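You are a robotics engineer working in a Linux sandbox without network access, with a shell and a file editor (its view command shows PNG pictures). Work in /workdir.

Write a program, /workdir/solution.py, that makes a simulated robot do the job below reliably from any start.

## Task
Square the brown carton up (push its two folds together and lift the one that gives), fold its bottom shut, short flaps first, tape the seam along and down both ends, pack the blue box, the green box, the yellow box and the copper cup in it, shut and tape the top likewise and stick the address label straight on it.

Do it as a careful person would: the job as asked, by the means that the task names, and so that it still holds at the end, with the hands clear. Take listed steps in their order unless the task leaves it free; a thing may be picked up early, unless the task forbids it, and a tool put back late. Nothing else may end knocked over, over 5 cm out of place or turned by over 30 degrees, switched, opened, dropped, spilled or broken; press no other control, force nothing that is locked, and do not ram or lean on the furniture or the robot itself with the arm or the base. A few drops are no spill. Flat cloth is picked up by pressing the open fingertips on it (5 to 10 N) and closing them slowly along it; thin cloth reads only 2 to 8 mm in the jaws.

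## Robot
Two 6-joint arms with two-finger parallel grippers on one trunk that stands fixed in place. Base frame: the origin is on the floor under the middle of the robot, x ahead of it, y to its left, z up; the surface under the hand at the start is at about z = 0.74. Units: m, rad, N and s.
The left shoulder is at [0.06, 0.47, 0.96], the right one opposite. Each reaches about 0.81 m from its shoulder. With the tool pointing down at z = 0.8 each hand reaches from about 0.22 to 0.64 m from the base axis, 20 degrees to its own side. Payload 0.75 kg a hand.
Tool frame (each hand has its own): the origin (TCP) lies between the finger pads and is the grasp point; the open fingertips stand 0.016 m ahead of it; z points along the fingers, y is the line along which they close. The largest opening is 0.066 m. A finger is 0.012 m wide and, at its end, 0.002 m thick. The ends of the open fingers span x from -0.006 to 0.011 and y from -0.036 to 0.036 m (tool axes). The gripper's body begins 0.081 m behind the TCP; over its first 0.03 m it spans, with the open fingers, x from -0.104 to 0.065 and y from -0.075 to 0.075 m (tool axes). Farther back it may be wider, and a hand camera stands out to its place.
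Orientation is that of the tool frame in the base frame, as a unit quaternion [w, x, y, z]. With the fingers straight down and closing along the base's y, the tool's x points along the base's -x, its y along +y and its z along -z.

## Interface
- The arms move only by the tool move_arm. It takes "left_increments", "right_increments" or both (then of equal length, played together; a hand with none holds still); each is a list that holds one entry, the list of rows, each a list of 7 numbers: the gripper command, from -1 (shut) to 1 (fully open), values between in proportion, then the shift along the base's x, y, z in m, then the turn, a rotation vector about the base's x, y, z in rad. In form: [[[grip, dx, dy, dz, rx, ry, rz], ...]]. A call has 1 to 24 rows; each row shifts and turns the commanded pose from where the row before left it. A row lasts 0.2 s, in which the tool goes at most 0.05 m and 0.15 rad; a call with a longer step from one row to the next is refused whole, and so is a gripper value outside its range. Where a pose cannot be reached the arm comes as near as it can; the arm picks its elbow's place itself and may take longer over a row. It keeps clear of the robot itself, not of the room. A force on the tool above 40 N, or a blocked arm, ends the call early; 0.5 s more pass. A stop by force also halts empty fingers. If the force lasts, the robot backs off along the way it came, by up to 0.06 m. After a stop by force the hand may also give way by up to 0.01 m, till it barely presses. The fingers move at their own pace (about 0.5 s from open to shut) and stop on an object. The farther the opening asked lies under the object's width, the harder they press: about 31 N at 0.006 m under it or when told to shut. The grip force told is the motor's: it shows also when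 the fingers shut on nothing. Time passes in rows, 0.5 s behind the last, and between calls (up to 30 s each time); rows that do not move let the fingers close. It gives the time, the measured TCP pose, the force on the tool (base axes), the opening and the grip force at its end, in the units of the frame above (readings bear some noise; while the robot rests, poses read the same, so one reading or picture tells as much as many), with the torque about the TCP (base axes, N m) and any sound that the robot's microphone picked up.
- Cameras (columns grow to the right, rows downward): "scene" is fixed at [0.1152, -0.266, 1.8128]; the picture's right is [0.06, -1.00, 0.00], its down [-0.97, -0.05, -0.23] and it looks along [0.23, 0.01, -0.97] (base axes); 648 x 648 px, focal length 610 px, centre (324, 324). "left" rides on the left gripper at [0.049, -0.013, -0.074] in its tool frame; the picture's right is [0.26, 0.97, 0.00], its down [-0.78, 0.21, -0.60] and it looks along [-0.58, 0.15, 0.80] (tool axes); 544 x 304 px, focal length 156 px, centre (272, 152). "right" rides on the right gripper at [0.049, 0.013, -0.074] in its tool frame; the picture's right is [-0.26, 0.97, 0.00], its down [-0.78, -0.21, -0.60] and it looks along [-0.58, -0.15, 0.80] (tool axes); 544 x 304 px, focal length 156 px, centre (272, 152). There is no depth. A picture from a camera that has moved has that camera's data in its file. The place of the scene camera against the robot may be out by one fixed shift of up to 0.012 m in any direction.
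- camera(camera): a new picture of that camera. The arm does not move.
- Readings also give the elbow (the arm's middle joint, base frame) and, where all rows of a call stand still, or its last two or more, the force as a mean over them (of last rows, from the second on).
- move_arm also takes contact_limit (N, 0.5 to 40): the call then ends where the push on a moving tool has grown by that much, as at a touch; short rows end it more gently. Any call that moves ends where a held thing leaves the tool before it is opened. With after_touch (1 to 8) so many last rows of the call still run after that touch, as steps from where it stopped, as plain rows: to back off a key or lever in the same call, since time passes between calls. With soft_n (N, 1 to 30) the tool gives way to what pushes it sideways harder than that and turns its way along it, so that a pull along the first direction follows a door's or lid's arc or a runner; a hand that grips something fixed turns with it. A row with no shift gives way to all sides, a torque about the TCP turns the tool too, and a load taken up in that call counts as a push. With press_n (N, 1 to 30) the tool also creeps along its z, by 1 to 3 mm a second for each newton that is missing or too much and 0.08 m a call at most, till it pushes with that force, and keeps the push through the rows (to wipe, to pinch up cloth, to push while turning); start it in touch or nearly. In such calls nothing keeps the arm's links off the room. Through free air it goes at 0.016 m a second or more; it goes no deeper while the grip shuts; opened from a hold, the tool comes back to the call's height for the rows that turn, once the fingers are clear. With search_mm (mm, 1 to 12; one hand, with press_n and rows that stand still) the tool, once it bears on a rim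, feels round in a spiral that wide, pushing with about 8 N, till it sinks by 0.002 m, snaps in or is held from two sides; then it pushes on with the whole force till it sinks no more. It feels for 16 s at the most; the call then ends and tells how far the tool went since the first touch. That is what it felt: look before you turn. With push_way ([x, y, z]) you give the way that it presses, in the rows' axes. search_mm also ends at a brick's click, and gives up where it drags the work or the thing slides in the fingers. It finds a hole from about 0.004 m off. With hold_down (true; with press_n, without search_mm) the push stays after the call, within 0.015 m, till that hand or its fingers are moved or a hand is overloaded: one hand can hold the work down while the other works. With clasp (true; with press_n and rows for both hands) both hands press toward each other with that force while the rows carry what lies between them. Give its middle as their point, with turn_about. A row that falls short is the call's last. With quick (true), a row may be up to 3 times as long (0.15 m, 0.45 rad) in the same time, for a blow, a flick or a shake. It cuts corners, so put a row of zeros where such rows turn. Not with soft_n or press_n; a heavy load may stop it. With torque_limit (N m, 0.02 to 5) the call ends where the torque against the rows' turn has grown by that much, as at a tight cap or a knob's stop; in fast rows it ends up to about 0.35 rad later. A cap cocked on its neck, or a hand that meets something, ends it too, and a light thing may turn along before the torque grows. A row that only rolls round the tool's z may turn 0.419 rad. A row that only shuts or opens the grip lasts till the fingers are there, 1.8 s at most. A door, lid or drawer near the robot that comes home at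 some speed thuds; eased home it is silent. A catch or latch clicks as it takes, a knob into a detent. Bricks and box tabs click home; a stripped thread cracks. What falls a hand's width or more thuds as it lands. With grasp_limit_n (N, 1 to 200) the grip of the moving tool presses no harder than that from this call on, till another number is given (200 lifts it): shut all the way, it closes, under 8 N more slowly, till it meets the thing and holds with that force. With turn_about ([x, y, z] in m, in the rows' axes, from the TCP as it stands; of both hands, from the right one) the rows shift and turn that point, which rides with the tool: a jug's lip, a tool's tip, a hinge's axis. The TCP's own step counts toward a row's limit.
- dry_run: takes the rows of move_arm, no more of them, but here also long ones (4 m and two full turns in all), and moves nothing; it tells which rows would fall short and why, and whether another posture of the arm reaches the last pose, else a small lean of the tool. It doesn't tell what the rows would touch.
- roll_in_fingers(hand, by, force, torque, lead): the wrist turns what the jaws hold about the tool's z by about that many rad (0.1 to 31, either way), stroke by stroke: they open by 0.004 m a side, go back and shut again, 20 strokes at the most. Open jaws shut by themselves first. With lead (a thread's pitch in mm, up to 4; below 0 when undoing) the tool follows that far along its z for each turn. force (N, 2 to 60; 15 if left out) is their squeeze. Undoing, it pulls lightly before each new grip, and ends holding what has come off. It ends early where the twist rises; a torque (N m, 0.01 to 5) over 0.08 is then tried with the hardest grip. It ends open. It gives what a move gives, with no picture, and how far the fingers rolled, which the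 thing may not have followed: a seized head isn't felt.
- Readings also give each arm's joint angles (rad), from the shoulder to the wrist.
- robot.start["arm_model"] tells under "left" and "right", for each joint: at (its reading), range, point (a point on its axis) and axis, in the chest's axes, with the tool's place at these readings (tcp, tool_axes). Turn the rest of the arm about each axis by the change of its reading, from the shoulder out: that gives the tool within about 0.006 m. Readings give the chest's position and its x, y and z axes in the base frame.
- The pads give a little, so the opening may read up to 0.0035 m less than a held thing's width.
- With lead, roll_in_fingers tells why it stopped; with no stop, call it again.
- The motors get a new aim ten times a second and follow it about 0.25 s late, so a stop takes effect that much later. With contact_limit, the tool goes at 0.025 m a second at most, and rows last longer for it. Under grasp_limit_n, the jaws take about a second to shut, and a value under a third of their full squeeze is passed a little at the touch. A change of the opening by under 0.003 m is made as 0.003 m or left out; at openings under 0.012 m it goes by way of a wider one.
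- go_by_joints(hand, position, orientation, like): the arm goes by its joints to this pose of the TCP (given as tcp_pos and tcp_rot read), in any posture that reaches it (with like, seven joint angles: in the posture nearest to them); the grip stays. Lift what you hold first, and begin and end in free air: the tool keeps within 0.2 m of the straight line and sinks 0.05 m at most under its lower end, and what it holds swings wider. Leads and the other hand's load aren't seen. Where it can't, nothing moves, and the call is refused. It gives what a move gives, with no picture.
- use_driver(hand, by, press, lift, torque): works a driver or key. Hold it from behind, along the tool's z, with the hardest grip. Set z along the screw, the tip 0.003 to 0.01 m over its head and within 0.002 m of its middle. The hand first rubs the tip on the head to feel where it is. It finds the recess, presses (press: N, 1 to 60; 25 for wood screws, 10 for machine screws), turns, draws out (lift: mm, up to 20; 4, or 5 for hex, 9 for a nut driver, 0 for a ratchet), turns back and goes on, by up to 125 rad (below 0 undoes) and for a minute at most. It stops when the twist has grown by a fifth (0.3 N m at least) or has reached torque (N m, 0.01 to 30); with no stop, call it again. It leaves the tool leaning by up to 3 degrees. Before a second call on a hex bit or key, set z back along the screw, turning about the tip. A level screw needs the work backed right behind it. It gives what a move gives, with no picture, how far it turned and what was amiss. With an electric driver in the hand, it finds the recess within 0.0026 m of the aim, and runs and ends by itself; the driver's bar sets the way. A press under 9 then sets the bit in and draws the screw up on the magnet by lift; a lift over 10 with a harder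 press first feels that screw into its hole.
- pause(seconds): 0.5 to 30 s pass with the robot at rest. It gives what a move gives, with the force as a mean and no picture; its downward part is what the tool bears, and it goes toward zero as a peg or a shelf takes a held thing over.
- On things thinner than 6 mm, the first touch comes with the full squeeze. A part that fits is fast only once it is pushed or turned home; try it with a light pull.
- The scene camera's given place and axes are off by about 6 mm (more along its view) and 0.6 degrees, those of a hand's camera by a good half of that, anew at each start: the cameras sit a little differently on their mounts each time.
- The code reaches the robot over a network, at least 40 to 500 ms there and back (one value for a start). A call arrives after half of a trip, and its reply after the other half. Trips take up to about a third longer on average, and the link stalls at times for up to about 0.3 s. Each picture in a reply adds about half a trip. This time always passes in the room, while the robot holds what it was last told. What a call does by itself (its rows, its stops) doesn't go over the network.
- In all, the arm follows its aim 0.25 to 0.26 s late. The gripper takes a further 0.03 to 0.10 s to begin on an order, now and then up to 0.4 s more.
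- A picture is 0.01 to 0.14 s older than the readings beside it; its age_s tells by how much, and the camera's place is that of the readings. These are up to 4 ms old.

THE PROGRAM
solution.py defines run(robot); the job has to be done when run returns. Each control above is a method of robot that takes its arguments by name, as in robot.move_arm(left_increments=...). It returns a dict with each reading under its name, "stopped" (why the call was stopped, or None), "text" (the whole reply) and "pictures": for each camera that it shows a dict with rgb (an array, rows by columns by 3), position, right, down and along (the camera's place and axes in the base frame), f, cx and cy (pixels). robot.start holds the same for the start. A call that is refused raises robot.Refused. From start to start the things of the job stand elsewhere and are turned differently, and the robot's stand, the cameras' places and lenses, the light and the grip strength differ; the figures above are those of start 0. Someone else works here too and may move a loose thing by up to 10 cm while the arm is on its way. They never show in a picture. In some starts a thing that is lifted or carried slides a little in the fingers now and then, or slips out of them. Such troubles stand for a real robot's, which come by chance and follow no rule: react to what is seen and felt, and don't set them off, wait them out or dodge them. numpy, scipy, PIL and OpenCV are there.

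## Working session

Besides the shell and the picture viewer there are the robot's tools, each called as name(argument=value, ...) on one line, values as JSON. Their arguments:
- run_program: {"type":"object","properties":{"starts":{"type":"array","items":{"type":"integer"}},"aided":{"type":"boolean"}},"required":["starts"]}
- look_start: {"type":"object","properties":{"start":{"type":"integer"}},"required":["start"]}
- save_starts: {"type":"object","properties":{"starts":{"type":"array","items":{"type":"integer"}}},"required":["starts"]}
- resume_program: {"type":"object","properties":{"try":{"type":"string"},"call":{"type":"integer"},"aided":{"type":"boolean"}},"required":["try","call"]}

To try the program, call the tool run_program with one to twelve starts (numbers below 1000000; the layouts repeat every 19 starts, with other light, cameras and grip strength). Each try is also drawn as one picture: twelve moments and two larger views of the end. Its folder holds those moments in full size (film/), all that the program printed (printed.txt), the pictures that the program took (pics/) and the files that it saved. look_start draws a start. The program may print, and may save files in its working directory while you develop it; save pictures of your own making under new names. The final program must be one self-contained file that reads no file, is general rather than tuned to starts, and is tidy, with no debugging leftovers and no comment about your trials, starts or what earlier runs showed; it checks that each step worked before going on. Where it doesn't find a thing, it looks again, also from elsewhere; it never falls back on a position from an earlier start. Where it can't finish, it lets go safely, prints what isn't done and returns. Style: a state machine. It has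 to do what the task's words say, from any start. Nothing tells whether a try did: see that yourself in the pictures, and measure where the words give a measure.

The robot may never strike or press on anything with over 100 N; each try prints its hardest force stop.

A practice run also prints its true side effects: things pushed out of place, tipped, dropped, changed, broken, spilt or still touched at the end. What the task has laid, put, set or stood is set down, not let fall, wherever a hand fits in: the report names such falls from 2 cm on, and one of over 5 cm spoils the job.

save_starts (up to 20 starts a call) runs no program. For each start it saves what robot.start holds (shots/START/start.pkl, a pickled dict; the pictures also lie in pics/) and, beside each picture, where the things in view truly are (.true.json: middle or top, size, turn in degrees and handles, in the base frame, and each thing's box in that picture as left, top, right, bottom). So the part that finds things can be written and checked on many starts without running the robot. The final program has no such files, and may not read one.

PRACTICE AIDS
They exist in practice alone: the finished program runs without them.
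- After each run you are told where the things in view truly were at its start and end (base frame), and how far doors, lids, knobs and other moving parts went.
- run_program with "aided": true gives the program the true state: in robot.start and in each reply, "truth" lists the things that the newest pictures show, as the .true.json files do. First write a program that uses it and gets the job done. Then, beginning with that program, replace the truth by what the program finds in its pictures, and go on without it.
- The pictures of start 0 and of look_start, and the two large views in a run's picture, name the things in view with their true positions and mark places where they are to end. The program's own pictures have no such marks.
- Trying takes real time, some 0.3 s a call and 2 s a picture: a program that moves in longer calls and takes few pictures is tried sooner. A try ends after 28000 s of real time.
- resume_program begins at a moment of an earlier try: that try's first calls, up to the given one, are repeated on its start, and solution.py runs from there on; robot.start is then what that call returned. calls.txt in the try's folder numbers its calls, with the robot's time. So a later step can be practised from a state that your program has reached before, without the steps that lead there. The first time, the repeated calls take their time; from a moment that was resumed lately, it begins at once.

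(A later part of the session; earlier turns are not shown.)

```bash
cd /workdir; cat src/00_head.py src/10_geometry.py src/30_body.py
```

```text
"""Sets up a flat carton, tapes its bottom, packs it, tapes its top and labels it."""
import contextlib
import copy
import itertools
import math
import re
from collections import Counter, namedtuple

import cv2
import numpy as np
from scipy.ndimage import uniform_filter
from scipy.spatial import ConvexHull
from scipy.spatial.transform import Rotation
# ---------------------------------------------------------------- geometry

X, Y, Z = np.eye(3)
TABLE = 0.74
rad, deg = np.radians, np.degrees


def vec(*values):
    return np.array(values, float)


def unit(v):
    return v / np.linalg.norm(v, axis=-1, keepdims=True)


def flat(v):
    return v * vec(1, 1, 0)


def heading(angle):
    return vec(math.cos(angle), math.sin(angle), 0)


def bearing(v):
    return math.atan2(v[1], v[0])


def wrap(angle, period=2 * math.pi):
    return (angle + period / 2) % period - period / 2


def turn(rotvec):
    return Rotation.from_rotvec(rotvec).as_matrix()


def turn_of(R):
    return Rotation.from_matrix(R).as_rotvec()


def pose(p=(0, 0, 0), R=np.eye(3)):
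    T = np.eye(4)
    T[:3, :3], T[:3, 3] = R, p
    return T


def planar(x, y, yaw, z=TABLE):
    return pose((x, y, z), turn(Z * yaw))


def moved(T, shift):
    return pose(T[:3, 3] + shift, T[:3, :3])


def swung(T, point, rotvec):
    """The pose T turned about a point."""
    R = turn(rotvec)
    return pose(point + R @ (T[:3, 3] - point), R @ T[:3, :3])


def apply(T, points):
    return np.asarray(points) @ T[:3, :3].T + T[:3, 3]


def axes(z, x=None, y=None):
    """Orientation with this z axis and its x (or y) axis as near as can be to the given one."""
    z = unit(z)
    x = unit(np.cross(y, z) if x is None else x - z * (x @ z))
    return np.column_stack([x, np.cross(z, x), z])


def leaning(direction, tilt):
    """Tool that points down and, by tilt, along a level direction, its fingers closing level."""
    s, c = math.sin(tilt), math.cos(tilt)
    return axes(direction * s - Z * c, x=-direction * c - Z * s)


def tips_at(point, R):
    """Tool pose that has the middle between its fingertips at the point."""
    return pose(point - R @ FINGERTIP, R)


def between(A, B, count):
    """count poses in even steps from A (left out) to B."""
    part = np.arange(1, count + 1)[:, None] / count
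    out = np.tile(np.eye(4), (count, 1, 1))
    out[:, :3, :3] = turn(part * turn_of(B[:3, :3] @ A[:3, :3].T)) @ A[:3, :3]
    out[:, :3, 3] = A[:3, 3] + part * (B[:3, 3] - A[:3, 3])
    return out


def steps(A, B, pace, spin):
    """How many steps of at most pace (m) and spin (rad) lead from A to B."""
    shift = np.linalg.norm(B[:3, 3] - A[:3, 3])
    angle = math.acos(np.clip((np.sum(A[:3, :3] * B[:3, :3]) - 1) / 2, -1, 1))
    return max(1, math.ceil(max(shift / pace, angle / spin) - 1e-6))


def densify(path, pace=0.025, spin=0.15):
    return np.concatenate([[path[0]]] + [between(A, B, steps(A, B, pace, spin)) for A, B in zip(path, path[1:])])


class Solids:
    """Boxes, each a (pose, half sizes), that distances are measured to."""

    def __init__(self, boxes):
        self.boxes = list(boxes)

    def __add__(self, boxes):
        return Solids(self.boxes + list(boxes))

    def distance(self, points):
        nearest = np.full(points.shape[:-1], 1.0)
        for T, half in self.boxes:
            out = np.abs((points - T[:3, 3]) @ T[:3, :3]) - half
            gap = np.sqrt((np.maximum(out, 0) ** 2).sum(-1)) + np.minimum(out.max(-1), 0)
            nearest = np.minimum(nearest, gap)
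        return nearest

    def gap(self, boxes):
        """Least distance to other boxes, judged by points all through them."""
        points = [apply(T, list(itertools.product(*(np.linspace(-h, h, 2 + int(h / 0.012)) for h in half)))) for T, half in boxes]
        return self.distance(np.concatenate(points)).min()


def placed(T, boxes):
    return [(T @ B, half) for B, half in boxes]
# ---------------------------------------------------------------- motion

# An arm that pushes harder than this is not corrected any further that way.
HARD_PUSH = 24


class Setback(Exception):
    """A step did not go as planned; the state machine looks again and retries."""


class Body:
    """Moves the two arms and corrects for their sag by the readings."""

    def __init__(self, robot):
        self.robot = robot
        self.left, self.right = Arm("left"), Arm("right")
        self.arms = (self.left, self.right)
        self.heard = []
        self.note(robot.start)
        self.rebase(*self.arms)

    def note(self, reply):
        for arm in self.arms:
            if arm.side + "_tcp_pos" not in reply:
                continue
            w, x, y, z = reply[arm.side + "_tcp_rot"]
            arm.read_pose = pose(reply[arm.side + "_tcp_pos"], Rotation.from_quat([x, y, z, w]).as_matrix())
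            arm.read_joints = np.delete(np.array(reply[arm.side + "_joint angles"], float), 2)
            arm.width = reply[arm.side + "_grip_width"]
            arm.force = np.array(reply[arm.side + "_wrist_force"])
            arm.moment = np.array(reply[arm.side + "_moment"])
        for line in reply.get("text", "").splitlines():
            if line.startswith("heard"):
                self.heard += re.findall(r"\w+", line)[1:]

    def call(self, control, **arguments):
        try:
            reply = getattr(self.robot, control)(**arguments)
        except self.robot.Refused as refusal:
            raise Setback(f"the robot refused: {refusal}") from refusal
        self.note(reply)
        return reply

    def other(self, arm):
        return self.right if arm is self.left else self.left

    @staticmethod
    def rebase(*arms):
        """Take the measured pose as the one that was asked for."""
        for arm in arms:
            arm.told, arm.aim, arm.lead = arm.read_pose, arm.pose, np.zeros(6)

    @staticmethod
    def row(arm, shift=np.zeros(3), spin=np.zeros(3)):
        return [float(value) for value in (2 * arm.opening / FULL_OPENING - 1, *shift, *spin)]

    def play(self, tracks, **options):
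        """Lead the arms through equally many poses each. False if the robot ended it early."""
        rows = {}
        for arm, poses in tracks.items():
            told = arm.as_read(poses)
            told[:, :3, 3] += arm.lead[:3]
            told[:, :3, :3] = turn(arm.lead[3:]) @ told[:, :3, :3]
            before = np.concatenate([[arm.told], told[:-1]])
            rows[arm] = np.hstack([told[:, :3, 3] - before[:, :3, 3],
                                   turn_of(told[:, :3, :3] @ np.swapaxes(before[:, :3, :3], 1, 2))])
            arm.told, arm.aim = told[-1], poses[-1]
        parts = np.ceil(np.max([np.maximum(np.linalg.norm(r[:, :3], axis=1) / 0.048, np.linalg.norm(r[:, 3:], axis=1) / 0.145)
                                for r in rows.values()], 0) + 1e-9).astype(int)
        rows = {arm: np.repeat(r / parts[:, None], parts, 0) for arm, r in rows.items()}
        for first in range(0, parts.sum(), 24):
            reply = self.call("move_arm", **options, **{
                arm.side + "_increments": [[self.row(arm, r[:3], r[3:]) for r in all_rows[first:first + 24]]]
                for arm, all_rows in rows.items()})
            if reply["stopped"] or "out of reach" in reply["text"]:
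                self.rebase(*tracks)
                return False
        return True

    def move(self, goals, pace=0.02, spin=0.1, fix=0, within=0.001, loose=None, **options):
        """Move arms together through their waypoints, then correct them up to fix times, but not along loose."""
        paths = {arm: [arm.aim] + (list(goal) if isinstance(goal, list) else [goal]) for arm, goal in goals.items()}
        legs = range(len(next(iter(paths.values()))) - 1)
        counts = [max(steps(path[i], path[i + 1], pace, spin) for path in paths.values()) for i in legs]
        tracks = {arm: np.concatenate([between(path[i], path[i + 1], counts[i]) for i in legs])
                  for arm, path in paths.items()}
        if not self.play(tracks, **options):
            return False
        for _ in range(fix):
            off = []
            for arm in goals:
                shift, angle = arm.aim[:3, 3] - arm.pose[:3, 3], turn_of(arm.aim[:3, :3] @ arm.pose[:3, :3].T)
                if loose is not None:
                    shift -= loose * (shift @ loose)
                if np.linalg.norm(arm.force) > HARD_PUSH:
                    shift -= unit(arm.force) * min(shift @ unit(arm.force), 0)
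                if np.linalg.norm(shift) > within or np.linalg.norm(angle) > 0.02:
                    arm.lead = arm.lead + np.r_[shift, angle * (np.linalg.norm(angle) > 0.012)]
                    arm.lead[:3] *= min(1, 0.045 / np.linalg.norm(arm.lead[:3]).clip(1e-9))
                    off.append(arm)
            if off and not self.play({arm: arm.aim[None] for arm in off}):
                return False
        return True

    def go(self, goals, **options):
        """A move that has to run to its end."""
        if not self.move(goals, **options):
            raise Setback("a move was stopped")

    def shift(self, shifts, **options):
        return self.move({arm: moved(arm.aim, shift) for arm, shift in shifts.items()}, **options)

    def grip(self, arm, opening, **options):
        arm.opening = opening
        self.play({arm: np.tile(arm.aim, (3, 1, 1))}, **options)

    def press(self, arm, way, force, goals=(), wait=4, pace=0.003, **options):
        """Push along way with a steady force, for wait rows at rest and then on, across way, through the goals."""
        goals = [moved(goal, way * ((arm.aim - goal)[:3, 3] @ way)) for goal in goals]
        poses = np.concatenate([np.tile(arm.aim, (wait, 1, 1)), densify([arm.aim, *goals], pace, 0.04)[1:]])
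        done = self.play({arm: poses}, press_n=force, push_way=[float(value) for value in way], **options)
        self.rebase(arm)
        return done

    def back_off(self, arm):
        """Draw the hand up and out of whatever it has met."""
        self.rebase(arm)
        self.shift({arm: Z * 0.02 - arm.aim[:3, 2] * 0.005}, pace=0.01)
        self.shift({arm: Z * 0.06 - flat(arm.aim[:3, 2]) * 0.02}, fix=1, within=0.005)

    def reach(self, arm, choice, opening, solids):
        """Go through free air to the first pose of a chosen path."""
        self.grip(arm, opening)
        self.travel(arm, choice.joints[0], solids)
        self.go({arm: choice.poses[0]}, fix=1, within=0.003)

    def travel(self, arm, goal, solids, gently=False):
        """Go through free air to the joint angles goal. Gently, the wrist has to stay bent the same way."""
        route = arm.route(goal, solids + self.other(arm).boxes())
        if route is None:
            raise Setback(f"no free way for the {arm.side} arm")
        for a, b in zip([arm.joints] + route, route):
            if not gently:
                tool = arm.forward(np.linspace(a, b, 9))[:, :3, 3]
                bow = np.linalg.norm(tool - np.linspace(tool[0], tool[-1], 9), axis=1).max()
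                went = [self.go_by_joints(arm, q) for q in np.linspace(a, b, 2 + int(math.sqrt(bow / 0.02)))[1:]]
                if went[-1]:
                    continue
                a = arm.joints
            if a[4] * b[4] < 0:
                raise Setback(f"the {arm.side} arm cannot bend its wrist over")
            self.go({arm: list(arm.forward(np.linspace(a, b, 2 + int(np.abs(b - a).max() / 0.07))[1:]))}, pace=0.03)

    def go_by_joints(self, arm, q):
        """False if the robot refuses."""
        read = q - arm.offsets
        T = arm.reading(read)
        try:
            reply = self.call("go_by_joints", hand=arm.side, position=T[:3, 3].tolist(),
                              orientation=np.roll(Rotation.from_matrix(T[:3, :3]).as_quat(), 1).tolist(),
                              like=np.insert(read, 2, 0).tolist())
        except Setback:
            return False
        arm.told, arm.aim, arm.lead = T, arm.forward(q), np.zeros(6)
        if reply["stopped"]:
            self.rebase(arm)
            raise Setback(f"the {arm.side} arm was stopped on its way")
        return True
```

```bash
cd /workdir; cat src/20_arm.py src/40_things.py
```

```text
# ---------------------------------------------------------------- arms

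SIDES = ("left", "right")
FINGERTIP = vec(0.003, 0, 0.016)
FULL_OPENING = 0.066
JOINT_LOW = vec(-3.054, -1.815, 0.035, -3.054, -1.8326, -3.054)
JOINT_HIGH = vec(3.054, 1.2217, 3.1067, 3.054, 2.199, 3.054)
ELBOW, FOREARM, HAND_LENGTH = vec(0.0596, 0, 0.3), 0.3, 0.2
UPPER_ARM, ELBOW_SET = math.hypot(ELBOW[0], ELBOW[2]), math.atan2(ELBOW[0], ELBOW[2])

# The hand as balls (x, y, z, radius) in the tool frame; a finger's y counts from its pad.
FINGER_BALLS = np.array([
    (0, .002, .013, .003), (.007, .002, .013, .003), (-.002, .005, 0, .005), (.009, .005, 0, .005),
    (-.008, .011, -.02, .008), (.012, .011, -.02, .008), (-.014, .017, -.045, .011), (.017, .017, -.045, .011),
    (-.009, .017, -.065, .011), (.009, .017, -.065, .011)])
BODY_BALLS = np.array(
    [(x, y, -.086, .013) for x in (-.009, .009) for y in (-.064, -.042, -.02, 0, .02, .042, .064)]
    + [(.025, y, -.097, .006) for y in (-.07, -.035, .035, .07)]
    + [(-.1, y, -.111, .014) for y in (-.01, .01)] + [(-.079, y, -.122, .015) for y in (-.01, .01)]
    + [(-.012, 0, -.115, .026), (-.05, 0, -.124, .014), (0, 0, -.15, .033), (0, 0, -.19, .035)])
FINGER_COUNT = 2 * len(FINGER_BALLS)
NO_LOAD = np.zeros((0, 4))
CHANCE = np.random.default_rng(1)
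Choice = namedtuple("Choice", "score index poses joints")


def best_of(choices):
    return max(filter(None, choices), key=lambda choice: choice.score, default=None)


def least_score(choices):
    return min(choice.score if choice else -np.inf for choice in choices)


def about(axis, angles):
    """Rotations about the y (1) or z (2) axis."""
    R = np.zeros(np.shape(angles) + (3, 3))
    i, j = (axis + 1) % 3, (axis + 2) % 3
    R[..., axis, axis] = 1
    R[..., i, i] = R[..., j, j] = np.cos(angles)
    R[..., j, i] = np.sin(angles)
    R[..., i, j] = -np.sin(angles)
    return R


class Arm:
    """Kinematics, shape and command state of one arm. Poses are true ones, unless they are called read or told."""

    def __init__(self, side):
        self.side = side
        self.sign = 1 if side == "right" else -1
        self.base = self.read_base = pose((0.06, -0.47 * self.sign, 0.96))
        self.offsets = np.zeros(6)
        self.opening = FULL_OPENING
        self.load, self.held = NO_LOAD, None
        self.read_joints = self.read_pose = self.told = self.aim = None
        self.lead = np.zeros(6)
        self.width = self.force = self.moment = None

    @property
    def shoulder(self):
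        return self.base[:3, 3]

    def chain(self, q):
        """Tool pose and elbow for joint angles (..., 6)."""
        q = np.asarray(q)
        upper = self.base[:3, :3] @ about(2, self.sign * q[..., 0]) @ about(1, q[..., 1])
        fore = upper @ about(1, q[..., 2])
        elbow = self.shoulder + upper @ ELBOW
        T = np.zeros(q.shape[:-1] + (4, 4))
        T[..., :3, :3] = fore @ about(2, self.sign * q[..., 3]) @ about(1, q[..., 4]) @ about(2, self.sign * q[..., 5])
        T[..., :3, 3] = elbow + FOREARM * fore[..., 2] + HAND_LENGTH * T[..., :3, 2]
        T[..., 3, 3] = 1
        return T, elbow

    def forward(self, q):
        return self.chain(q)[0]

    def reading(self, read_joints):
        """The tool pose as the robot reckons it."""
        return self.read_base @ np.linalg.inv(self.base) @ self.forward(read_joints)

    def inverse(self, T, flipped):
        """Joint angles for poses (..., 4, 4) with the wrist bent one way or the other, and the reach to spare."""
        T = np.linalg.inv(self.base) @ T
        wrist = T[..., :3, 3] - HAND_LENGTH * T[..., :3, 2]
        reach = np.linalg.norm(wrist, axis=-1)
        bend = np.arccos(np.clip((reach ** 2 - UPPER_ARM ** 2 - FOREARM ** 2) / (2 * UPPER_ARM * FOREARM), -1, 1))
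        swing = np.arctan2(wrist[..., 1], wrist[..., 0])
        pitch = (np.arctan2(np.hypot(wrist[..., 0], wrist[..., 1]), wrist[..., 2]) - ELBOW_SET
                 - np.arctan2(FOREARM * np.sin(bend), UPPER_ARM + FOREARM * np.cos(bend)))
        M = np.swapaxes(about(2, swing) @ about(1, pitch + bend + ELBOW_SET), -1, -2) @ T[..., :3, :3]
        s = -1 if flipped else 1
        q = np.stack([self.sign * swing, pitch, bend + ELBOW_SET,
                      self.sign * np.arctan2(s * M[..., 1, 2], s * M[..., 0, 2]),
                      s * np.arccos(np.clip(M[..., 2, 2], -1, 1)),
                      self.sign * np.arctan2(s * M[..., 2, 1], -s * M[..., 2, 0])], -1)
        return q, UPPER_ARM + FOREARM - reach

    def follow(self, poses, flipped):
        """Joint paths for pose paths (..., n, 4, 4), and how much room (rad) each keeps to the arm's limits."""
        q, spare = self.inverse(poses, flipped)
        q = np.unwrap(q, axis=-2)
        read = q - self.offsets
        room = np.minimum(np.minimum(read - JOINT_LOW, JOINT_HIGH - read).min(-1), np.abs(read[..., 4]) - 0.15)
        return q, np.minimum(room, np.minimum(spare - 0.012, 0.45 - spare) * 10).min(-1)

    @property
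    def joints(self):
        return self.read_joints + self.offsets

    @property
    def flipped(self):
        return self.read_joints[4] < 0

    def true_pose(self, read_joints, read_pose):
        return self.forward(read_joints + self.offsets) @ np.linalg.inv(self.reading(read_joints)) @ read_pose

    @property
    def pose(self):
        return self.true_pose(self.read_joints, self.read_pose)

    @property
    def tip(self):
        return apply(self.pose, FINGERTIP)

    def as_read(self, poses):
        """The poses to tell the robot so that the tool truly gets to these."""
        q, _ = self.inverse(poses, self.flipped)
        return self.reading(q - self.offsets) @ np.linalg.inv(self.forward(q)) @ poses

    def hand_balls(self, opening=None):
        half = (self.opening if opening is None else opening) / 2
        finger = FINGER_BALLS + vec(0, half, 0, 0)
        camera = [(.052, .013 * self.sign, -.082, .013), (.032, .008 * self.sign, -.085, .006)]
        return np.vstack([finger, finger * vec(1, -1, 1, 1), BODY_BALLS, camera])

    def balls(self, q, opening=None, load=NO_LOAD):
        """Centres (..., n, 3) and radii (n) of the balls that make up hand, load and links; the fingers come first."""
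        T, elbow = self.chain(q)
        hand = np.vstack([self.hand_balls(opening), load])
        centres = hand[:, :3] @ np.swapaxes(T[..., :3, :3], -1, -2) + T[..., None, :3, 3]
        wrist = T[..., :3, 3] - HAND_LENGTH * T[..., :3, 2]
        links = [wrist + (elbow - wrist) * part for part in np.linspace(0.1, 1, 7)]
        links += [elbow + (self.shoulder - elbow) * part for part in (0.25, 0.5)]
        radii = np.concatenate([hand[:, 3], np.linspace(0.036, 0.055, 7), [0.06, 0.06]])
        return np.concatenate([centres, np.stack(links, -2)], -2), radii

    def clearance(self, q, solids, opening=None, load=NO_LOAD):
        """Least distance between the arm at joint angles (..., 6) and the solids or the table; fingers may come closer."""
        centres, radii = self.balls(q, opening, load)
        height = centres[..., 2] - TABLE
        height[..., :FINGER_COUNT] += 0.012
        return (np.minimum(solids.distance(centres), height) - radii).min(-1)

    def boxes(self, q=None, load=None):
        """Boxes round the hand and its links, for the other arm to keep clear of."""
        T, elbow = self.chain(self.joints if q is None else q)
        wrist = T[:3, 3] - HAND_LENGTH * T[:3, 2]
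        half = self.opening / 2
        parts = [(pose((.003, 0, -.003)), (.013, half + .012, .019)), (pose((0, 0, -.048)), (.027, half + .027, .027)),
                 (pose((.005, 0, -.086)), (.026, .075, .014)), (pose((.045, .013 * self.sign, -.082)), (.02, .012, .012)),
                 (pose((-.07, 0, -.117)), (.045, .022, .022)), (pose((0, 0, -.16)), (.033, .033, .06))]
        parts += [(pose(ball[:3]), 0.8 * ball[3] * np.ones(3)) for ball in (self.load if load is None else load)]
        links = [(pose((a + b) / 2, axes(b - a, x=Z + 0.01 * X)), (.04, .05, np.linalg.norm(b - a) / 2 + .02))
                 for a, b in ((wrist, elbow), (elbow, self.shoulder))]
        return placed(T, parts) + links

    def rate(self, paths, solids, opening=None, ways=(False, True), load=NO_LOAD):
        """For pose paths (m, n, 4, 4): scores up to 1 by room in the joints and clearance, and the joint paths."""
        scores, joints = np.full(len(paths), -np.inf), np.zeros(paths.shape[:2] + (6,))
        turned = np.arccos(np.clip(((paths[:, 1:, :3, :3] * paths[:, :-1, :3, :3]).sum((2, 3)) - 1) / 2, -1, 1))
        for flipped in ways:
            q, room = self.follow(paths, flipped)
            smooth = (np.abs(np.diff(q, axis=1)).max(2) - turned).max(1, initial=0) < 0.6
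            able = np.flatnonzero((room > 0.08) & smooth)
            gap = self.clearance(q[able], solids, opening, load).min(1)
            score = np.where(gap > 0.004, np.minimum(np.minimum(room[able] / 0.3, gap / 0.018), 1), -np.inf)
            better = score > scores[able]
            scores[able[better]], joints[able[better]] = score[better], q[able[better]]
        return scores, joints

    def choose(self, paths, costs, solids, opening=None, ways=(False, True), load=NO_LOAD):
        """The path with the best score less cost; None if none will do."""
        if not len(paths):
            return None
        paths = np.array(paths)
        scores, joints = self.rate(paths, solids, opening, ways, load)
        i = np.argmax(scores - costs)
        return Choice((scores - costs)[i], i, paths[i], joints[i]) if np.isfinite((scores - costs)[i]) else None

    def hand_gap(self, poses, solids, opening=None):
        """Least distance between the solids and the hand, its fingers' ends left out, at poses (..., 4, 4)."""
        hand = self.hand_balls(opening)
        hand = hand[hand[:, 2] < -0.03]
        centres = hand[:, :3] @ np.swapaxes(poses[..., :3, :3], -1, -2) + poses[..., None, :3, 3]
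        return (solids.distance(centres) - hand[:, 3]).min(-1)

    def route(self, goal, solids):
        """Joint waypoints from here to the goal that keep clear of the solids, or None."""
        start = self.joints
        ends = np.minimum(self.clearance(np.array([start, goal]), solids, load=self.load) - 0.002, 0.025)

        def free(a, b):
            q = np.linspace(a, b, 2 + int(np.abs(b - a).max() / 0.04))
            away = [np.linalg.norm(self.forward(q)[:, :3, 3] - self.forward(end)[:3, 3], axis=1) for end in (start, goal)]
            need = np.minimum(np.minimum(ends[0] + 0.15 * away[0], ends[1] + 0.15 * away[1]), 0.025)
            return (self.clearance(q, solids, load=self.load) >= need).all()

        def raised(q, height):
            return q - vec(0, height / 0.45, 0, 0, 0, 0)

        options = [[goal]] + [[raised(start, a), raised(goal, b), goal]
                              for a, b in ((.08, .08), (.2, .08), (.08, .2), (.2, .2), (.35, .35))]
        for _ in range(150):
            one, two = (raised(start + (goal - start) * part, CHANCE.uniform(0, 0.3)) + CHANCE.normal(0, 0.25, 6)
                        for part in (CHANCE.uniform(0, 0.4), CHANCE.uniform(0.6, 1)))
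            options.append([one, two, goal])
        for option in options:
            option = [np.clip(q, JOINT_LOW + 0.12, JOINT_HIGH - 0.12) for q in option[:-1]] + [goal]
            if start[4] * goal[4] > 0 and any(q[4] * np.sign(goal[4]) < 0.2 for q in option[:-1]):
                continue
            if all(free(a, b) for a, b in zip([start] + option, option)):
                return option
        return None
# ---------------------------------------------------------------- things

# A colour: its bounds in hue, saturation and brightness (the table has 1), and the mix of red, green and blue
# that drops at the edge of something that has it.
Tint = namedtuple("Tint", "low high mix")
BROWN = Tint((18, 0.22, 0.12), (42, 1, 2), (1, 0, -1))
ORANGE = Tint((20, 0.55, 0.15), (42, 1, 2), (1, 0, -1))
COPPER = Tint((2, 0.2, 0.2), (27, 1, 2), (1.5, -1, -0.5))
RED = Tint((-20, 0.45, 0.2), (12, 1, 2), (1, -1, 0))
YELLOW = Tint((41, 0.35, 0.25), (62, 1, 2), (0.5, 0.5, -1))
SHADED_YELLOW = YELLOW._replace(low=(34, 0.38, 0.25))
GREEN = Tint((85, 0.18, 0.15), (165, 1, 2), (-1, 2, -1))
BLUE = Tint((190, 0.3, 0.15), (235, 1, 2), (-1, 0, 1))
WHITE = Tint((-60, 0, 0.68), (300, 0.16, 2), (0.3, 0.3, 0.3))
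DARK = Tint((-60, 0, 0), (300, 0.33, 0.5), (-0.3, -0.3, -0.3))

# What a thing looks like is given in parts: a unit shape, the matrix that sizes and places it, and a colour.
Part = namedtuple("Part", "hull M tint")
CUBE = ConvexHull(list(itertools.product((1, -1), repeat=3)))
DRUM, BOWL = (ConvexHull([heading(angle) * (1 if z > 0 else foot) + Z * z for angle in rad(np.arange(0, 360, 15)) for z in (1, -1)])
              for foot in (1, 0.82))


def part(T, half, tint=None, hull=CUBE):
    return Part(hull, T * np.append(half, 1), tint)


def corners(boxes):
    return np.concatenate([apply(T, CUBE.points * half) for T, half in boxes])


ROBOT_PLATE = (pose((-0.12, 0, 0.797)), (0.297, 0.6, 0.036))
ROBOT_POST = (pose((-0.29, 0, 1.2)), (0.09, 0.08, 0.5))
ARM_FEET = [(pose((0.06, y, 0.85)), (0.103, 0.08, 0.05)) for y in (0.47, -0.47)]


class Thing:
    """Something that stands on the table, as a box with x along its length. T is None till it has been seen."""

    yaws, least_match = range(0, 180, 10), 0.12

    def __init__(self, name, size, tint=None, round_=False):
        self.name, self.half, self.tint, self.round = name, np.array(size) / 2, tint, round_
        self.T, self.missed = None, False

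    def at(self, x, y, yaw, floor=TABLE):
        return planar(x, y, yaw, floor + self.half[2])

    def guesses(self, x, y):
        """The poses that a search for it tries at a place."""
        return [self.at(x, y, yaw) for yaw in rad(self.yaws)]

    def boxes(self):
        return [(self.T, self.half)]

    def parts(self):
        return [part(self.T, self.half, self.tint, BOWL if self.round else CUBE)]

    @property
    def top(self):
        """The middle of its upper side, in its own frame."""
        return Z * self.half[2]


def make_items():
    return [Thing("green box", (0.07, 0.052, 0.028), GREEN), Thing("yellow box", (0.06, 0.036, 0.024), YELLOW),
            Thing("blue box", (0.105, 0.042, 0.032), BLUE), Thing("copper cup", (0.052, 0.052, 0.042), COPPER, round_=True)]


LABEL_HALF = vec(0.057, 0.038, 0.0002)


class Feeder(Thing):
    """The label feeder; the label lies on top and stands out over its edge along x."""

    yaws, least_match = range(100, 260, 8), 0.5

    def __init__(self):
        super().__init__("label feeder", (0.118, 0.12, 0.075), DARK)

    @property
    def label(self):
        return self.T @ pose((0.026, 0, self.half[2]))

    def parts(self):
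        return [part(self.T @ pose((-0.004, 0, 0)), (0.054, 0.0595, self.half[2]), DARK), part(self.label, LABEL_HALF, WHITE)]


HANDLE, ROLL, ROLLER = vec(-0.0885, -0.0163, 0), vec(0.037, 0.0085, 0), vec(0.1415, -0.0505, 0)
HANDLE_HALF, ROLL_HALF, ROLLER_HALF = vec(0.0645, 0.01, 0.0145), vec(0.054, 0.054, 0.024), vec(0.012, 0.012, 0.026)


class Gun(Thing):
    """The tape gun; x points from its handle to its nose and z along the roll's axis."""

    yaws, least_match = range(-90, 90, 5), 0.6

    def __init__(self):
        super().__init__("tape gun", (0.307, 0.125, 0.058))
        self.home = self.hold = None

    def boxes(self):
        return placed(self.T, [(pose(HANDLE), HANDLE_HALF), (pose(ROLL), ROLL_HALF + Z * 0.005),
                               (pose((0.12, -0.035, 0)), vec(0.034, 0.028, 0.029))])

    def parts(self):
        return [part(self.T @ pose(HANDLE), HANDLE_HALF, RED), part(self.T @ pose(ROLL), ROLL_HALF, ORANGE, DRUM)]


class Leaflet(Thing):
    """The leaning leaflet, known by its two lowest pictures; its frame is in the middle of its foot."""

    yaws, least_match = range(-12, 13, 3), 0.25
    SHEET = pose(R=turn(Y * rad(24)))

    def __init__(self):
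        super().__init__("leaflet", (0, 0.42, 0))

    def boxes(self):
        return [(self.T @ self.SHEET @ pose((0.05, 0, 0.15)), vec(0.055, 0.215, 0.155))]

    def parts(self):
        return [part(self.T @ self.SHEET @ pose((0, y, 0.051)), (0.001, 0.047, 0.035), BROWN) for y in (0.102, -0.1)]


FINGER_END = ConvexHull([(x, y, z) for z, xs, ys in ((0.016, (-0.0026, 0.0075), (0.0006, 0.0024)),
                                                     (-0.012, (-0.0078, 0.0135), (0.0006, 0.0135))) for x in xs for y in ys])


class Fingers:
    """The ends of a hand's fingers as they stand now."""

    def __init__(self, arm):
        self.ends = [part(arm.pose @ pose(Y * side * arm.width / 2), (1, side, 1), DARK, FINGER_END) for side in (1, -1)]

    def parts(self):
        return self.ends


CARD, FLAP = 0.0034, 0.075
INNER_LENGTH, INNER_WIDTH = 0.22, 0.15
HALF_LENGTH, HALF_WIDTH, HALF_HEIGHT = INNER_LENGTH / 2 + CARD, INNER_WIDTH / 2 + CARD, 0.05
SHORT_HINGE, LONG_HINGE = vec(0.112, 0, 0.0475), vec(0, 0.0765, 0.0515)
BOTTOM, TOP = 1, -1
FLAPS = list(itertools.product((BOTTOM, TOP), (1, -1)))
FLAT, SQUARE = rad(2), rad(90)
# How the carton rests: its roll about the seam, and the height of its middle over the table.
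WAYS = BOTTOM_UP, ON_FRONT, UPRIGHT, ON_BACK = (0, 0.1265), (90, HALF_WIDTH), (180, 0.052), (-90, HALF_WIDTH)


def resting(x, y, yaw, way):
    roll, height = way
    return planar(x, y, yaw, TABLE + height) @ pose(R=turn(X * rad(roll)))


class Carton:
    """Its frame has x along the seam, y from the front wall to the back wall and z towards the bottom.
    The front wall keeps its place in that frame when the angle at the corners changes."""

    name, least_match = "carton", 0.4

    def __init__(self, T=None, angle=SQUARE):
        self.T, self.angle, self.rigid = T, angle, False
        self.short = dict.fromkeys(FLAPS, 0.0)
        self.long = dict.fromkeys(FLAPS, 0.0)

    def guesses(self, x, y):
        if self.angle < rad(20):
            return [resting(x, y, yaw, ON_FRONT) for yaw in rad(range(-160, -20, 4))]
        return [resting(x, y, yaw, way) for way in WAYS for yaw in rad(range(-180, 180, 10))]

    def twins(self):
        """The poses in which it looks just the same."""
        middle = (heading(self.angle) - Y) * INNER_WIDTH / 2
        return [self.T, self.T @ swung(pose(), middle, Z * math.pi)] if self.angle > rad(20) else [self.T]

    @property
    def least_bend(self):
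        """Of the two upper long flaps."""
        return min(self.long[self.upper_end, side] for side in (1, -1))

    @property
    def shut(self):
        return self.least_bend > rad(75)

    @property
    def way(self):
        roll = math.atan2(self.T[2, 1], self.T[2, 2])
        return min(WAYS, key=lambda way: abs(wrap(rad(way[0]) - roll)))

    @property
    def upper_end(self):
        """The end that is up or, if the carton lies, the one that is to come up."""
        return TOP if self.way == UPRIGHT or self.way != BOTTOM_UP and self.rigid else BOTTOM

    @property
    def seam_frame(self):
        """Frame in the middle of the upper opening, with x along the seam, away from the left arm."""
        x, y, z = apply(self.T, (heading(self.angle) - Y) * INNER_WIDTH / 2 + Z * LONG_HINGE * self.upper_end)
        return planar(x, y, wrap(bearing(self.T[:3, 0]) + rad(40), math.pi) - rad(40), z)

    @property
    def top(self):
        if self.shut:
            return Z * self.upper_end * (LONG_HINGE[2] + CARD / 2)
        return apply(self.wall(True, 1), (-0.07 * math.cos(self.angle), CARD / 2, 0))

    def set_flaps(self, flaps, angle):
        for side in (1, -1):
            flaps[self.upper_end, side] = angle

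    def wall(self, long, side):
        """Frame in the middle of a wall, with x along it and y out of the carton."""
        across = heading(self.angle)
        middle = (across - Y) * INNER_WIDTH / 2 + side * (across * INNER_WIDTH if long else X * INNER_LENGTH) / 2
        out = side * (Y if long else np.cross(across, Z))
        return pose(middle + out * CARD / 2, axes(Z, y=out))

    def flap(self, long, end, side):
        """Frame in the middle of a flap's hinge, with x along it and z towards its free edge."""
        angle, hinge = (self.long[end, side], LONG_HINGE) if long else (self.short[end, side], SHORT_HINGE)
        return self.wall(long, side) @ pose(Z * hinge[2] * end, turn(X * (angle if end == BOTTOM else math.pi - angle)))

    def shape(self):
        """Walls and flaps as boxes in the carton's frame."""
        boxes = []
        for long, side in itertools.product((True, False), (1, -1)):
            half = (INNER_LENGTH if long else INNER_WIDTH) / 2
            boxes.append((self.wall(long, side), vec(half, CARD / 2, HALF_HEIGHT)))
            boxes += [(self.flap(long, end, side) @ pose(Z * FLAP / 2), vec(half - 0.002, CARD / 2, FLAP / 2)) for end in (BOTTOM, TOP)]
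        return boxes

    def boxes(self):
        return placed(self.T, self.shape())

    def parts(self):
        return [part(T, half, BROWN) for T, half in self.boxes()]

    def as_if(self, T=None, angle=None):
        other = copy.deepcopy(self)
        other.T, other.angle = self.T if T is None else T, angle or self.angle
        return other
```

```bash
cd /workdir; cat src/45_seeing.py src/50_bench.py
```

```text
# ---------------------------------------------------------------- seeing

CELL = 0.004
GRID_X, GRID_Y = np.arange(0.1, 0.85, CELL), np.arange(-0.85, 0.55, CELL)
GRID = np.stack(np.meshgrid(GRID_X, GRID_Y, [TABLE], indexing="ij"), -1)[:, :, 0]
Edges = namedtuple("Edges", "index local pixels normals expected")


def rim(piece, eye):
    """The edges that make a part's outline as seen from the eye, in its unit shape."""
    hull = piece.hull
    front = hull.equations @ np.linalg.solve(piece.M, np.append(eye, 1)) > 0
    faces, opposite = np.nonzero(front[:, None] & ~front[hull.neighbors])
    return hull.points[hull.simplices[faces[:, None], (opposite[:, None] + (1, 2)) % 3]]


def entry(piece, eye, points):
    """At what share of the way from the eye to each point a part begins; infinite where the ray misses it."""
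    planes = piece.hull.equations @ np.linalg.inv(piece.M)
    rate = (points - eye) @ planes[:, :3].T + 1e-12
    share = -(planes @ np.append(eye, 1)) / rate
    first, last = np.where(rate < 0, share, 0).max(1), np.where(rate > 0, share, np.inf).min(1)
    return np.where(first < last, first, np.inf)


def sample(image, pixels):
    pixels = pixels.astype(np.float32).clip(-9, 9999)
    return cv2.remap(image, pixels[..., 0], pixels[..., 1], cv2.INTER_LINEAR)


class Camera:
    """Where a camera sits, in the base frame or on an arm's tool, and what white looks like to it."""

    def __init__(self, arm=None):
        self.arm, self.name = arm, arm.side if arm else "scene"
        self.mount = self.given = self.white = None


class View:
    """A picture, with the readings that place it and the boxes of the robot that may hide things in it."""

    def __init__(self, camera, picture, screens):
        self.camera, self.screens = camera, [part(T, half) for T, half in screens]
        self.focus, self.centre = picture["f"], vec(picture["cx"], picture["cy"]) - 0.5
        self.readings = camera.arm and (camera.arm.read_joints, camera.arm.read_pose)
        rgb = picture["rgb"].astype(np.float32)
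        if camera.mount is None:
            given = pose(picture["position"], axes(picture["along"], x=picture["right"]))
            camera.mount = camera.given = np.linalg.inv(camera.arm.read_pose) @ given if camera.arm else given
            seen = self.on_table(rgb)[(GRID_X > 0.25) & (GRID_X < 0.55)].reshape(-1, 3)
            light = seen.min(1)
            camera.white = np.median(seen[light >= np.quantile(light[light > 0], 0.85)], 0)
        self.rgb = cv2.GaussianBlur(rgb / camera.white, (0, 0), 0.6)
        self.hsv = cv2.cvtColor(self.rgb, cv2.COLOR_RGB2HSV)
        self.hsv[..., 0] = (self.hsv[..., 0] + 60) % 360 - 60

    @property
    def T(self):
        return self.camera.arm.true_pose(*self.readings) @ self.camera.mount if self.readings else self.camera.mount

    def project(self, points):
        seen = apply(np.linalg.inv(self.T), points)
        return self.centre + self.focus * seen[..., :2] / seen[..., 2:].clip(1e-4)

    def mask(self, tint):
        tint = SHADED_YELLOW if tint is YELLOW and self.readings else tint
        return ((self.hsv >= tint.low) & (self.hsv <= tint.high)).all(-1).astype(np.float32)

    def on_table(self, image):
        """The picture laid onto the table's grid."""
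        return sample(image, self.project(GRID))

    def cover(self, piece, origin, shape):
        """The cells of a grid on the table that a part hides."""
        eye, points = self.T[:3, 3], apply(piece.M, piece.hull.points)
        shadow = eye + (points - eye) * ((eye[2] - TABLE) / (eye[2] - points[:, 2:]).clip(0.01))
        outline = cv2.convexHull(np.int32(16 * (shadow - origin)[:, 1::-1] / CELL))
        return cv2.fillConvexPoly(np.zeros(shape, np.uint8), outline, 1, shift=4) > 0

    def outline(self, parts, others):
        """Points on the outline of the parts that ought to show: their part, their place on it and the way out."""
        T, eye, found = self.T, self.T[:3, 3], []
        for i, piece in enumerate(parts):
            for a, b in rim(piece, eye):
                rays = unit(apply(piece.M, [a, b]) - eye)
                normal = unit(np.cross(*rays))
                normal *= np.sign(normal @ (eye - apply(piece.M, piece.hull.points.mean(0))))
                count = math.ceil(np.linalg.norm(rays[1] - rays[0]) * self.focus / 4 - 0.25)
                found += [(i, *local, *normal) for local in a + (b - a) * (np.arange(count)[:, None] + 0.5) / max(count, 1)]
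        found = np.array(found)
        index, local, normals = found[:, 0].astype(int), found[:, 1:4], found[:, 4:]
        points = on_parts(parts, index, local)
        beside = points + normals * 2.5 * np.linalg.norm(points - eye, axis=1, keepdims=True) / self.focus
        pixels = self.project(points)
        shows = ((pixels > 3) & (pixels < np.array(self.rgb.shape[1::-1]) - 4)).all(1)
        for piece in parts + others + self.screens:
            alike = np.array([mine.tint == piece.tint for mine in parts])[index]
            shows &= entry(piece, eye, beside) > np.where(alike, 1e9, 0.99)
        return index[shows], local[shows], pixels[shows], unit(normals[shows] @ T[:3, :2])

    def edges(self, parts, others, reach):
        """Where the outline of the parts is in fact, if within reach (px) of where it is expected."""
        index, local, pixels, normals = self.outline(parts, others)
        found, open_ = np.zeros(len(index), bool), np.ones(len(index), bool)
        offsets = np.arange(-reach - 3, reach + 3.1, 0.5)
        for tint in {parts[i].tint for i in index}:
            mine = np.array([piece.tint == tint for piece in parts])[index]
            lines = pixels[mine, None] + normals[mine, None] * offsets[:, None]
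            level, inside = sample(self.rgb, lines) @ tint.mix, sample(self.mask(tint), lines) > 0.4
            shaded = sample(self.mask(DARK) if self.readings and tint not in (DARK, WHITE) else 0 * self.rgb[..., 0], lines) > 0.5
            drop = level[:, 4:-8] - level[:, 8:-4]
            fits = (inside[:, 1:-11] | inside[:, 3:-9]) & ~inside[:, 12:] & ~shaded[:, 12:] & (drop > 0.04)
            rows, best = np.arange(len(drop)), np.where(fits, drop, 0).argmax(1).clip(1, drop.shape[1] - 2)
            before, peak, after = (drop[rows, best + step] for step in (-1, 0, 1))
            shift = offsets[6 + best] + 0.25 * ((after - before) / (2 * peak - before - after).clip(1e-6)).clip(-2, 2)
            pixels[mine] += normals[mine] * shift[:, None]
            found[mine], open_[mine] = fits[rows, best], ~shaded[:, len(offsets) // 2 + 6]
        return Edges(index[found], local[found], pixels[found], normals[found], np.count_nonzero(open_ | found))

    def misses(self, parts, edges):
        return ((self.project(on_parts(parts, edges.index, edges.local)) - edges.pixels) * edges.normals).sum(1)

    def agreement(self, thing, others):
        """The share of the thing's outline that is seen where it should be, and how many points of it ought to show."""
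        parts = thing.parts()
        edges = self.edges(parts, others, 3)
        return np.count_nonzero(np.abs(self.misses(parts, edges)) < 2) / max(edges.expected, 1), edges.expected

    def search(self, thing, poses, area, others):
        """Slide the thing, from each of the poses, over the area's cells; put it where its colours match best."""
        size, best, seen = 161, (0.0, poses[0]), {}
        taken = np.any([self.cover(piece, GRID[0, 0], area.shape) for piece in others] + [np.zeros_like(area)], 0)
        for thing.T in poses:
            parts = thing.parts()
            origin = thing.T[:3, 3] - CELL * (size // 2)
            covers = [self.cover(piece, origin, (size, size)) for piece in parts]
            score = 0
            for tint in {piece.tint for piece in parts}:
                if tint not in seen:
                    seen[tint] = self.on_table(self.mask(tint)) * ~taken
                inside = np.zeros((size, size), bool)
                for piece, cover in zip(parts, covers):
                    inside[cover] = piece.tint == tint
                around = cv2.dilate(np.uint8(inside), np.ones((9, 9))) > inside
                kernel = np.float32(inside / max(inside.sum(), 1) - around / max(around.sum(), 1))
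                score = score + cv2.filter2D(seen[tint], -1, kernel, borderType=cv2.BORDER_CONSTANT)
            cell = np.unravel_index(np.argmax(score * area), area.shape)
            if score[cell] > best[0]:
                best = (score[cell], moved(thing.T, flat(GRID[cell] - thing.T[:3, 3])))
        thing.T = best[1]
        return best[0]


def on_parts(parts, index, local):
    M = np.array([piece.M for piece in parts])[index]
    return np.einsum("nij,nj->ni", M[:, :3, :3], local) + M[:, :3, 3]


# Something that a fit may change: put(values) sets it, now holds its present values, spread tells how large they likely are.
Knob = namedtuple("Knob", "put now spread")


def number_knob(owner, name, spread, expected):
    return Knob(lambda values: setattr(owner, name, expected + values.reshape(np.shape(expected))),
                np.atleast_1d(getattr(owner, name) - expected), np.atleast_1d(spread))


def flap_knob(flaps, key, spread):
    present = flaps[key]
    return Knob(lambda values: flaps.update({key: present + values[0]}), np.zeros(1), vec(spread))


def pose_knob(owner, name, frame, spread, expected=None):
    """Shifts along and turns about the axes of the frame, away from the expected pose (or the present one)."""
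    present = np.linalg.inv(frame) @ getattr(owner, name)
    start = present if expected is None else np.linalg.inv(frame) @ expected
    now = present @ np.linalg.inv(start)
    return Knob(lambda values: setattr(owner, name, frame @ pose(values[:3], turn(values[3:])) @ start),
                np.r_[now[:3, 3], turn_of(now[:3, :3])], np.array(spread))


def table_knob(thing):
    return pose_knob(thing, "T", pose(thing.T[:3, 3]), (0.04, 0.04, 0, 0, 0, 0.2))


def adjust(views, things, knobs, others=(), reaches=(10, 5, 3)):
    """Turn the knobs till the things' outlines lie on the edges seen in the views."""
    spread = np.concatenate([knob.spread for knob in knobs])
    splits = np.cumsum([len(knob.spread) for knob in knobs])[:-1]
    free = np.diag(spread)[spread > 0]
    x = np.concatenate([knob.now for knob in knobs])[spread > 0] / spread[spread > 0]

    def misses(values, sightings):
        for knob, mine in zip(knobs, np.split(values @ free, splits)):
            knob.put(mine)
        parts = {thing: thing.parts() for thing in things}
        return np.concatenate([view.misses(parts[thing], edges) for view, thing, edges in sightings])

    for reach in reaches:
        sightings = [(view, thing, view.edges(thing.parts(), [piece for other in (*things, *others) if other is not thing
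                                                              for piece in other.parts()], reach))
                     for view in views for thing in things]
        now = misses(x, sightings)
        slope = np.column_stack([(misses(x + step, sightings) - now) / 1e-3 for step in 1e-3 * np.eye(len(x))])
        change = np.zeros(len(x))
        for width in reach * vec(1, 0.7, 0.5, 0.35, 0.25, 0.25, 0.25):
            weighted = slope.T / (1 + ((now + slope @ change) / width) ** 2) / (reach / 2) ** 2
            change = -np.linalg.solve(weighted @ slope + np.eye(len(x)), weighted @ now + x)
        x += change
        misses(x, sightings)
# ---------------------------------------------------------------- knowing the table

HOME = vec(-0.6, -0.6, 1.9, 0, 1.84, 0)
JOINT_SPREAD = rad([1.5, 1, 1, 4, 2, 3])
BEFORE_LOOKING = [(pose((0.5, 0, TABLE)), (0.5, 0.8, 0.09)), (pose((0.75, -0.2, 0.87), turn(Y * 0.3)), (0.14, 0.3, 0.2))]


class Bench:
    """The things on the table, and the cameras that keep track of them."""

    def __init__(self, body):
        self.body = body
        self.cameras = {arm: Camera(arm) for arm in (None, *body.arms)}
        self.carton, self.feeder, self.gun, self.leaflet = Carton(angle=FLAT), Feeder(), Gun(), Leaflet()
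        self.items, self.label = make_items(), Thing("label", 2 * LABEL_HALF, WHITE)
        self.area = self.near_edge = self.spots = None
        self.unknown = BEFORE_LOOKING

    @property
    def all(self):
        return [self.carton, self.feeder, self.gun, *self.items, self.leaflet]

    def known(self, *left_out):
        return [thing for thing in self.all if thing.T is not None and thing not in left_out]

    def solids(self, *left_out):
        return Solids([ROBOT_PLATE, ROBOT_POST, *ARM_FEET, *self.unknown] + [box for thing in self.known(*left_out) for box in thing.boxes()])

    def park(self, *arms):
        for arm in arms or self.body.arms:
            if np.abs(arm.read_joints - HOME).max() > 0.2:
                self.body.travel(arm, HOME + arm.offsets, self.solids())

    def look(self, arm=None):
        """A view from the scene camera or from that of an arm."""
        camera = self.cameras[arm]
        picture = self.body.call("camera", camera=camera.name)["pictures"][camera.name]
        return View(camera, picture, [ROBOT_PLATE] + [box for other in self.body.arms if other is not arm for box in other.boxes()])

    def agreement(self, thing, view):
        return view.agreement(thing, [piece for other in self.known(thing) for piece in other.parts()])

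    def refine(self, thing, view, *knobs):
        """Fit the thing to the view; True if it is then seen where it is thought to be."""
        adjust([view], [thing], [table_knob(thing), *knobs], self.known(thing))
        share, count = self.agreement(thing, view)
        return share > 0.55 and count > 12

    def search(self, thing, view, within=np.inf):
        """Look for the thing in the view, within some distance of where it was; if it is not there, its pose is kept."""
        before = thing.T
        thing.T = pose((0.4, -0.1, TABLE)) if before is None else before
        area = self.area & (np.linalg.norm((GRID - thing.T[:3, 3])[..., :2], axis=-1) < within)
        others = self.known(thing) if thing is self.leaflet else self.known(self.carton, *self.items) if thing in self.items else []
        fixed = [piece for other in others for piece in other.parts()]
        for _ in range(2):
            match = view.search(thing, thing.guesses(*thing.T[:2, 3]), area, fixed)
        if match > thing.least_match and (thing is self.leaflet or self.refine(thing, view)):
            return True
        thing.T = before
        return False

    def locate(self, thing, view, within=np.inf):
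        """Bring the thing's pose up to date; False if the view does not show it."""
        before = thing.T
        if self.refine(thing, view):
            return True
        thing.T = before
        return self.search(thing, view, within)

    def look_closely(self, arm, thing):
        """Bring the thing's pose up to date with the camera of the hand that is over it. If that does not show it,
        the scene camera has to look again, and is then believed."""
        before = thing.T
        thing.missed = not self.locate(thing, self.look(arm), 0.13) and not thing.missed
        if thing.missed or np.linalg.norm((thing.T - before)[:3, 3]) > 0.012:
            raise Setback(f"the {thing.name} is not where it was")

    def refresh(self):
        """Get the arms out of sight and bring all that the scene camera shows up to date."""
        self.park()
        view, carton = self.look(), self.carton
        before = carton.T, carton.angle
        if not self.fit_carton(view):
            carton.T, carton.angle = before
            raise Setback("the carton is not to be seen")
        for thing in self.known(carton, self.leaflet):
            share, count = self.agreement(thing, view)
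            if share < 0.5 and count > 25:
                self.locate(thing, view)
        return view

    def glance(self):
        """Fit the carton anew while a hand is on it; it is then known to be near where it was."""
        carton, kept = self.carton, copy.deepcopy(vars(self.carton))
        if not self.refine(carton, self.look(), *self.carton_knobs()):
            vars(carton).update(kept)

    def confirm(self, thing):
        """Before a hand touches the thing: make sure that nobody has moved it."""
        share, count = self.agreement(thing, self.look())
        if share < 0.45 and count > 25:
            raise Setback(f"the {thing.name} is not where it was")

    def fit_flaps(self):
        """Find out how far the upper long flaps are shut."""
        view, carton = self.look(), self.carton
        fits, start = [], carton.T
        for near, far in itertools.product(rad([90, 55, 25, 0]), repeat=2):
            carton.T, carton.long[carton.upper_end, -1], carton.long[carton.upper_end, 1] = start, near, far
            self.refine(carton, view, *self.carton_knobs())
            fits.append((self.agreement(carton, view)[0], copy.deepcopy(vars(carton))))
            if fits[-1][0] > 0.9:
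                break
        vars(carton).update(max(fits, key=lambda fit: fit[0])[1])

    def carton_knobs(self):
        carton = self.carton
        loose = [key for key in FLAPS if carton.angle > rad(20) and carton.long[key] != SQUARE]
        return [flap_knob(carton.long, key, 0.05) for key in loose] + [number_knob(carton, "angle", 0.2 * (not carton.rigid), carton.angle)]

    def fit_carton(self, view):
        """Fit place and, while the tube can still shear, angle of the carton; from where it was, else from anywhere."""
        carton, expected = self.carton, self.carton.T
        for angle in [None, carton.angle] + ([] if carton.rigid else list(rad([90, 70, 50, 30, 15, 110, 2]))):
            if angle is not None:
                carton.angle = angle
                view.search(carton, carton.guesses(*carton.T[:2, 3]), self.area, [])
                carton.T = min(carton.twins(), key=lambda T: np.linalg.norm((T - expected)[:3, :3]))
            for _ in range(2):
                self.refine(carton, view, *self.carton_knobs())
            if self.agreement(carton, view)[0] > 0.7:
                return True
        return False

    def find_table(self, view):
        """The cells that belong to the table, and where its near edge is."""
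        bright = cv2.morphologyEx(np.uint8(view.on_table(view.mask(WHITE)) > 0.5), cv2.MORPH_OPEN, np.ones((5, 5)))
        self.near_edge = GRID_X[np.argmax(bright[:, (GRID_Y > -0.4) & (GRID_Y < 0.3)].mean(1) > 0.2)]
        self.area = (GRID[..., 0] > self.near_edge - 0.02) & (GRID[..., 0] < 0.75) & (GRID[..., 1] < 0.45)

    def find_spots(self, views):
        """The spots at which an item stands safely on the table, whose left edge is found by the views' votes."""
        rows = (GRID_X > self.near_edge + 0.03) & (GRID_X < 0.6)
        bright = sum(view.on_table(view.mask(WHITE))[rows].sum(0) for view in views)
        seen = sum(view.on_table(1 - view.mask(DARK))[rows].sum(0) for view in views)
        left_edge = GRID_Y[(GRID_Y > 0.25) & (bright <= 0.45 * seen)].min(initial=GRID_Y[-1])
        spots = GRID[::6, ::6].reshape(-1, 3)
        x, y = spots[:, :2].T
        self.spots = spots[(x > self.near_edge + 0.06) & (x < 0.56) & (y > -0.16) & (y < min(left_edge - 0.055, 0.36))]

    def peek(self, arm, target, facing=Z):
        """Look at a point of a surface that faces some way with a hand's camera, from a place chosen by chance."""
        solids = self.solids()
        for _ in range(1000):
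            way = heading(bearing(target - arm.shoulder) + CHANCE.uniform(-1.6, 1.6))
            R = leaning(way, CHANCE.uniform(0, 0.9)) @ turn(Z * CHANCE.uniform(-1.5, 1.5))
            sight = R @ unit(vec(-0.3, 0, 1))
            T = pose(target + sight * CHANCE.uniform(0.14, 0.26) / min(sight[2], -0.5), R)
            seen_from = unit((T @ self.cameras[arm].mount)[:3, 3] - target) if facing is not Z else Z
            choice = seen_from @ facing > 0.45 and arm.choose(T[None, None], np.zeros(1), solids, FULL_OPENING)
            if choice and choice.score > 0.6:
                try:
                    self.body.travel(arm, choice.joints[0], solids)
                except Setback:
                    continue
                self.body.grip(arm, FULL_OPENING)
                return self.look(arm)
        raise Setback(f"the {arm.side} camera has no place to look from")

    def arm_knobs(self, arm):
        return [number_knob(arm, "offsets", JOINT_SPREAD, np.zeros(6)),
                pose_knob(arm, "base", arm.read_base, [0.004] * 3 + [0.003, 0.003, 0], arm.read_base)]

    def camera_knob(self, arm):
        camera = self.cameras[arm]
        if arm is None:
            return pose_knob(camera, "mount", camera.given, [0.01] * 3 + [0.01] * 3, camera.given)
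        return pose_knob(camera, "mount", pose(FINGERTIP), [0.0002] * 3 + [0.005] * 3)

    def survey(self):
        """Find all things, and learn from many views of them how arms and cameras differ from their readings."""
        body = self.body
        self.park()
        scene = self.look()
        self.find_table(scene)
        for thing in self.all:
            self.search(thing, scene)
        if self.carton.T is None:
            raise Setback("the carton is not to be seen")
        self.unknown = BEFORE_LOOKING[:1 if self.leaflet.T is not None else 2]
        left_fold, right_fold = apply(self.carton.T, [(-0.11, -HALF_WIDTH, 0), (0.26, -HALF_WIDTH, 0)])
        targets = {body.right: [(left_fold + right_fold) / 2] * 7 + [right_fold - Y * 0.08] * 3,
                   body.left: [left_fold] * 7 + [left_fold + Y * 0.18] * 3}
        views = [scene]
        for arm, points in targets.items():
            mine = []
            for point in points:
                mine.append(self.peek(arm, point))
                if len(mine) <= 3:
                    adjust(mine[-1:], [Fingers(arm)], [pose_knob(self.cameras[arm], "mount", pose(), [0.003] * 3 + [0] * 3)])
            self.park(arm)
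            adjust(mine, [self.carton], self.arm_knobs(arm), reaches=(40, 25, 15, 8))
            views += mine
        if self.agreement(self.carton, self.look())[0] < 0.55:
            raise Setback("the carton was moved")
        self.calibrate(views, (8, 5))
        for thing in self.all:
            if thing.T is None and not any(self.search(thing, view) for view in views[::-1]) and thing is not self.leaflet:
                raise Setback(f"the {thing.name} is not to be seen")
        self.calibrate(views, (5, 3, 3))
        if np.median([self.agreement(self.carton, view)[0] for view in views]) < 0.7:
            raise Setback("the cameras do not agree")
        self.search(self.leaflet, scene)
        self.find_table(scene)
        self.find_spots([view for view in views if view.camera.arm is not body.right])
        self.unknown = []
        body.rebase(*body.arms)

    def calibrate(self, views, reaches):
        things = self.known(self.leaflet)
        knobs = [knob for arm in self.body.arms for knob in self.arm_knobs(arm)]
        adjust(views, things, knobs + [self.camera_knob(arm) for arm in self.cameras] + [table_knob(thing) for thing in things],
               reaches=reaches)
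```

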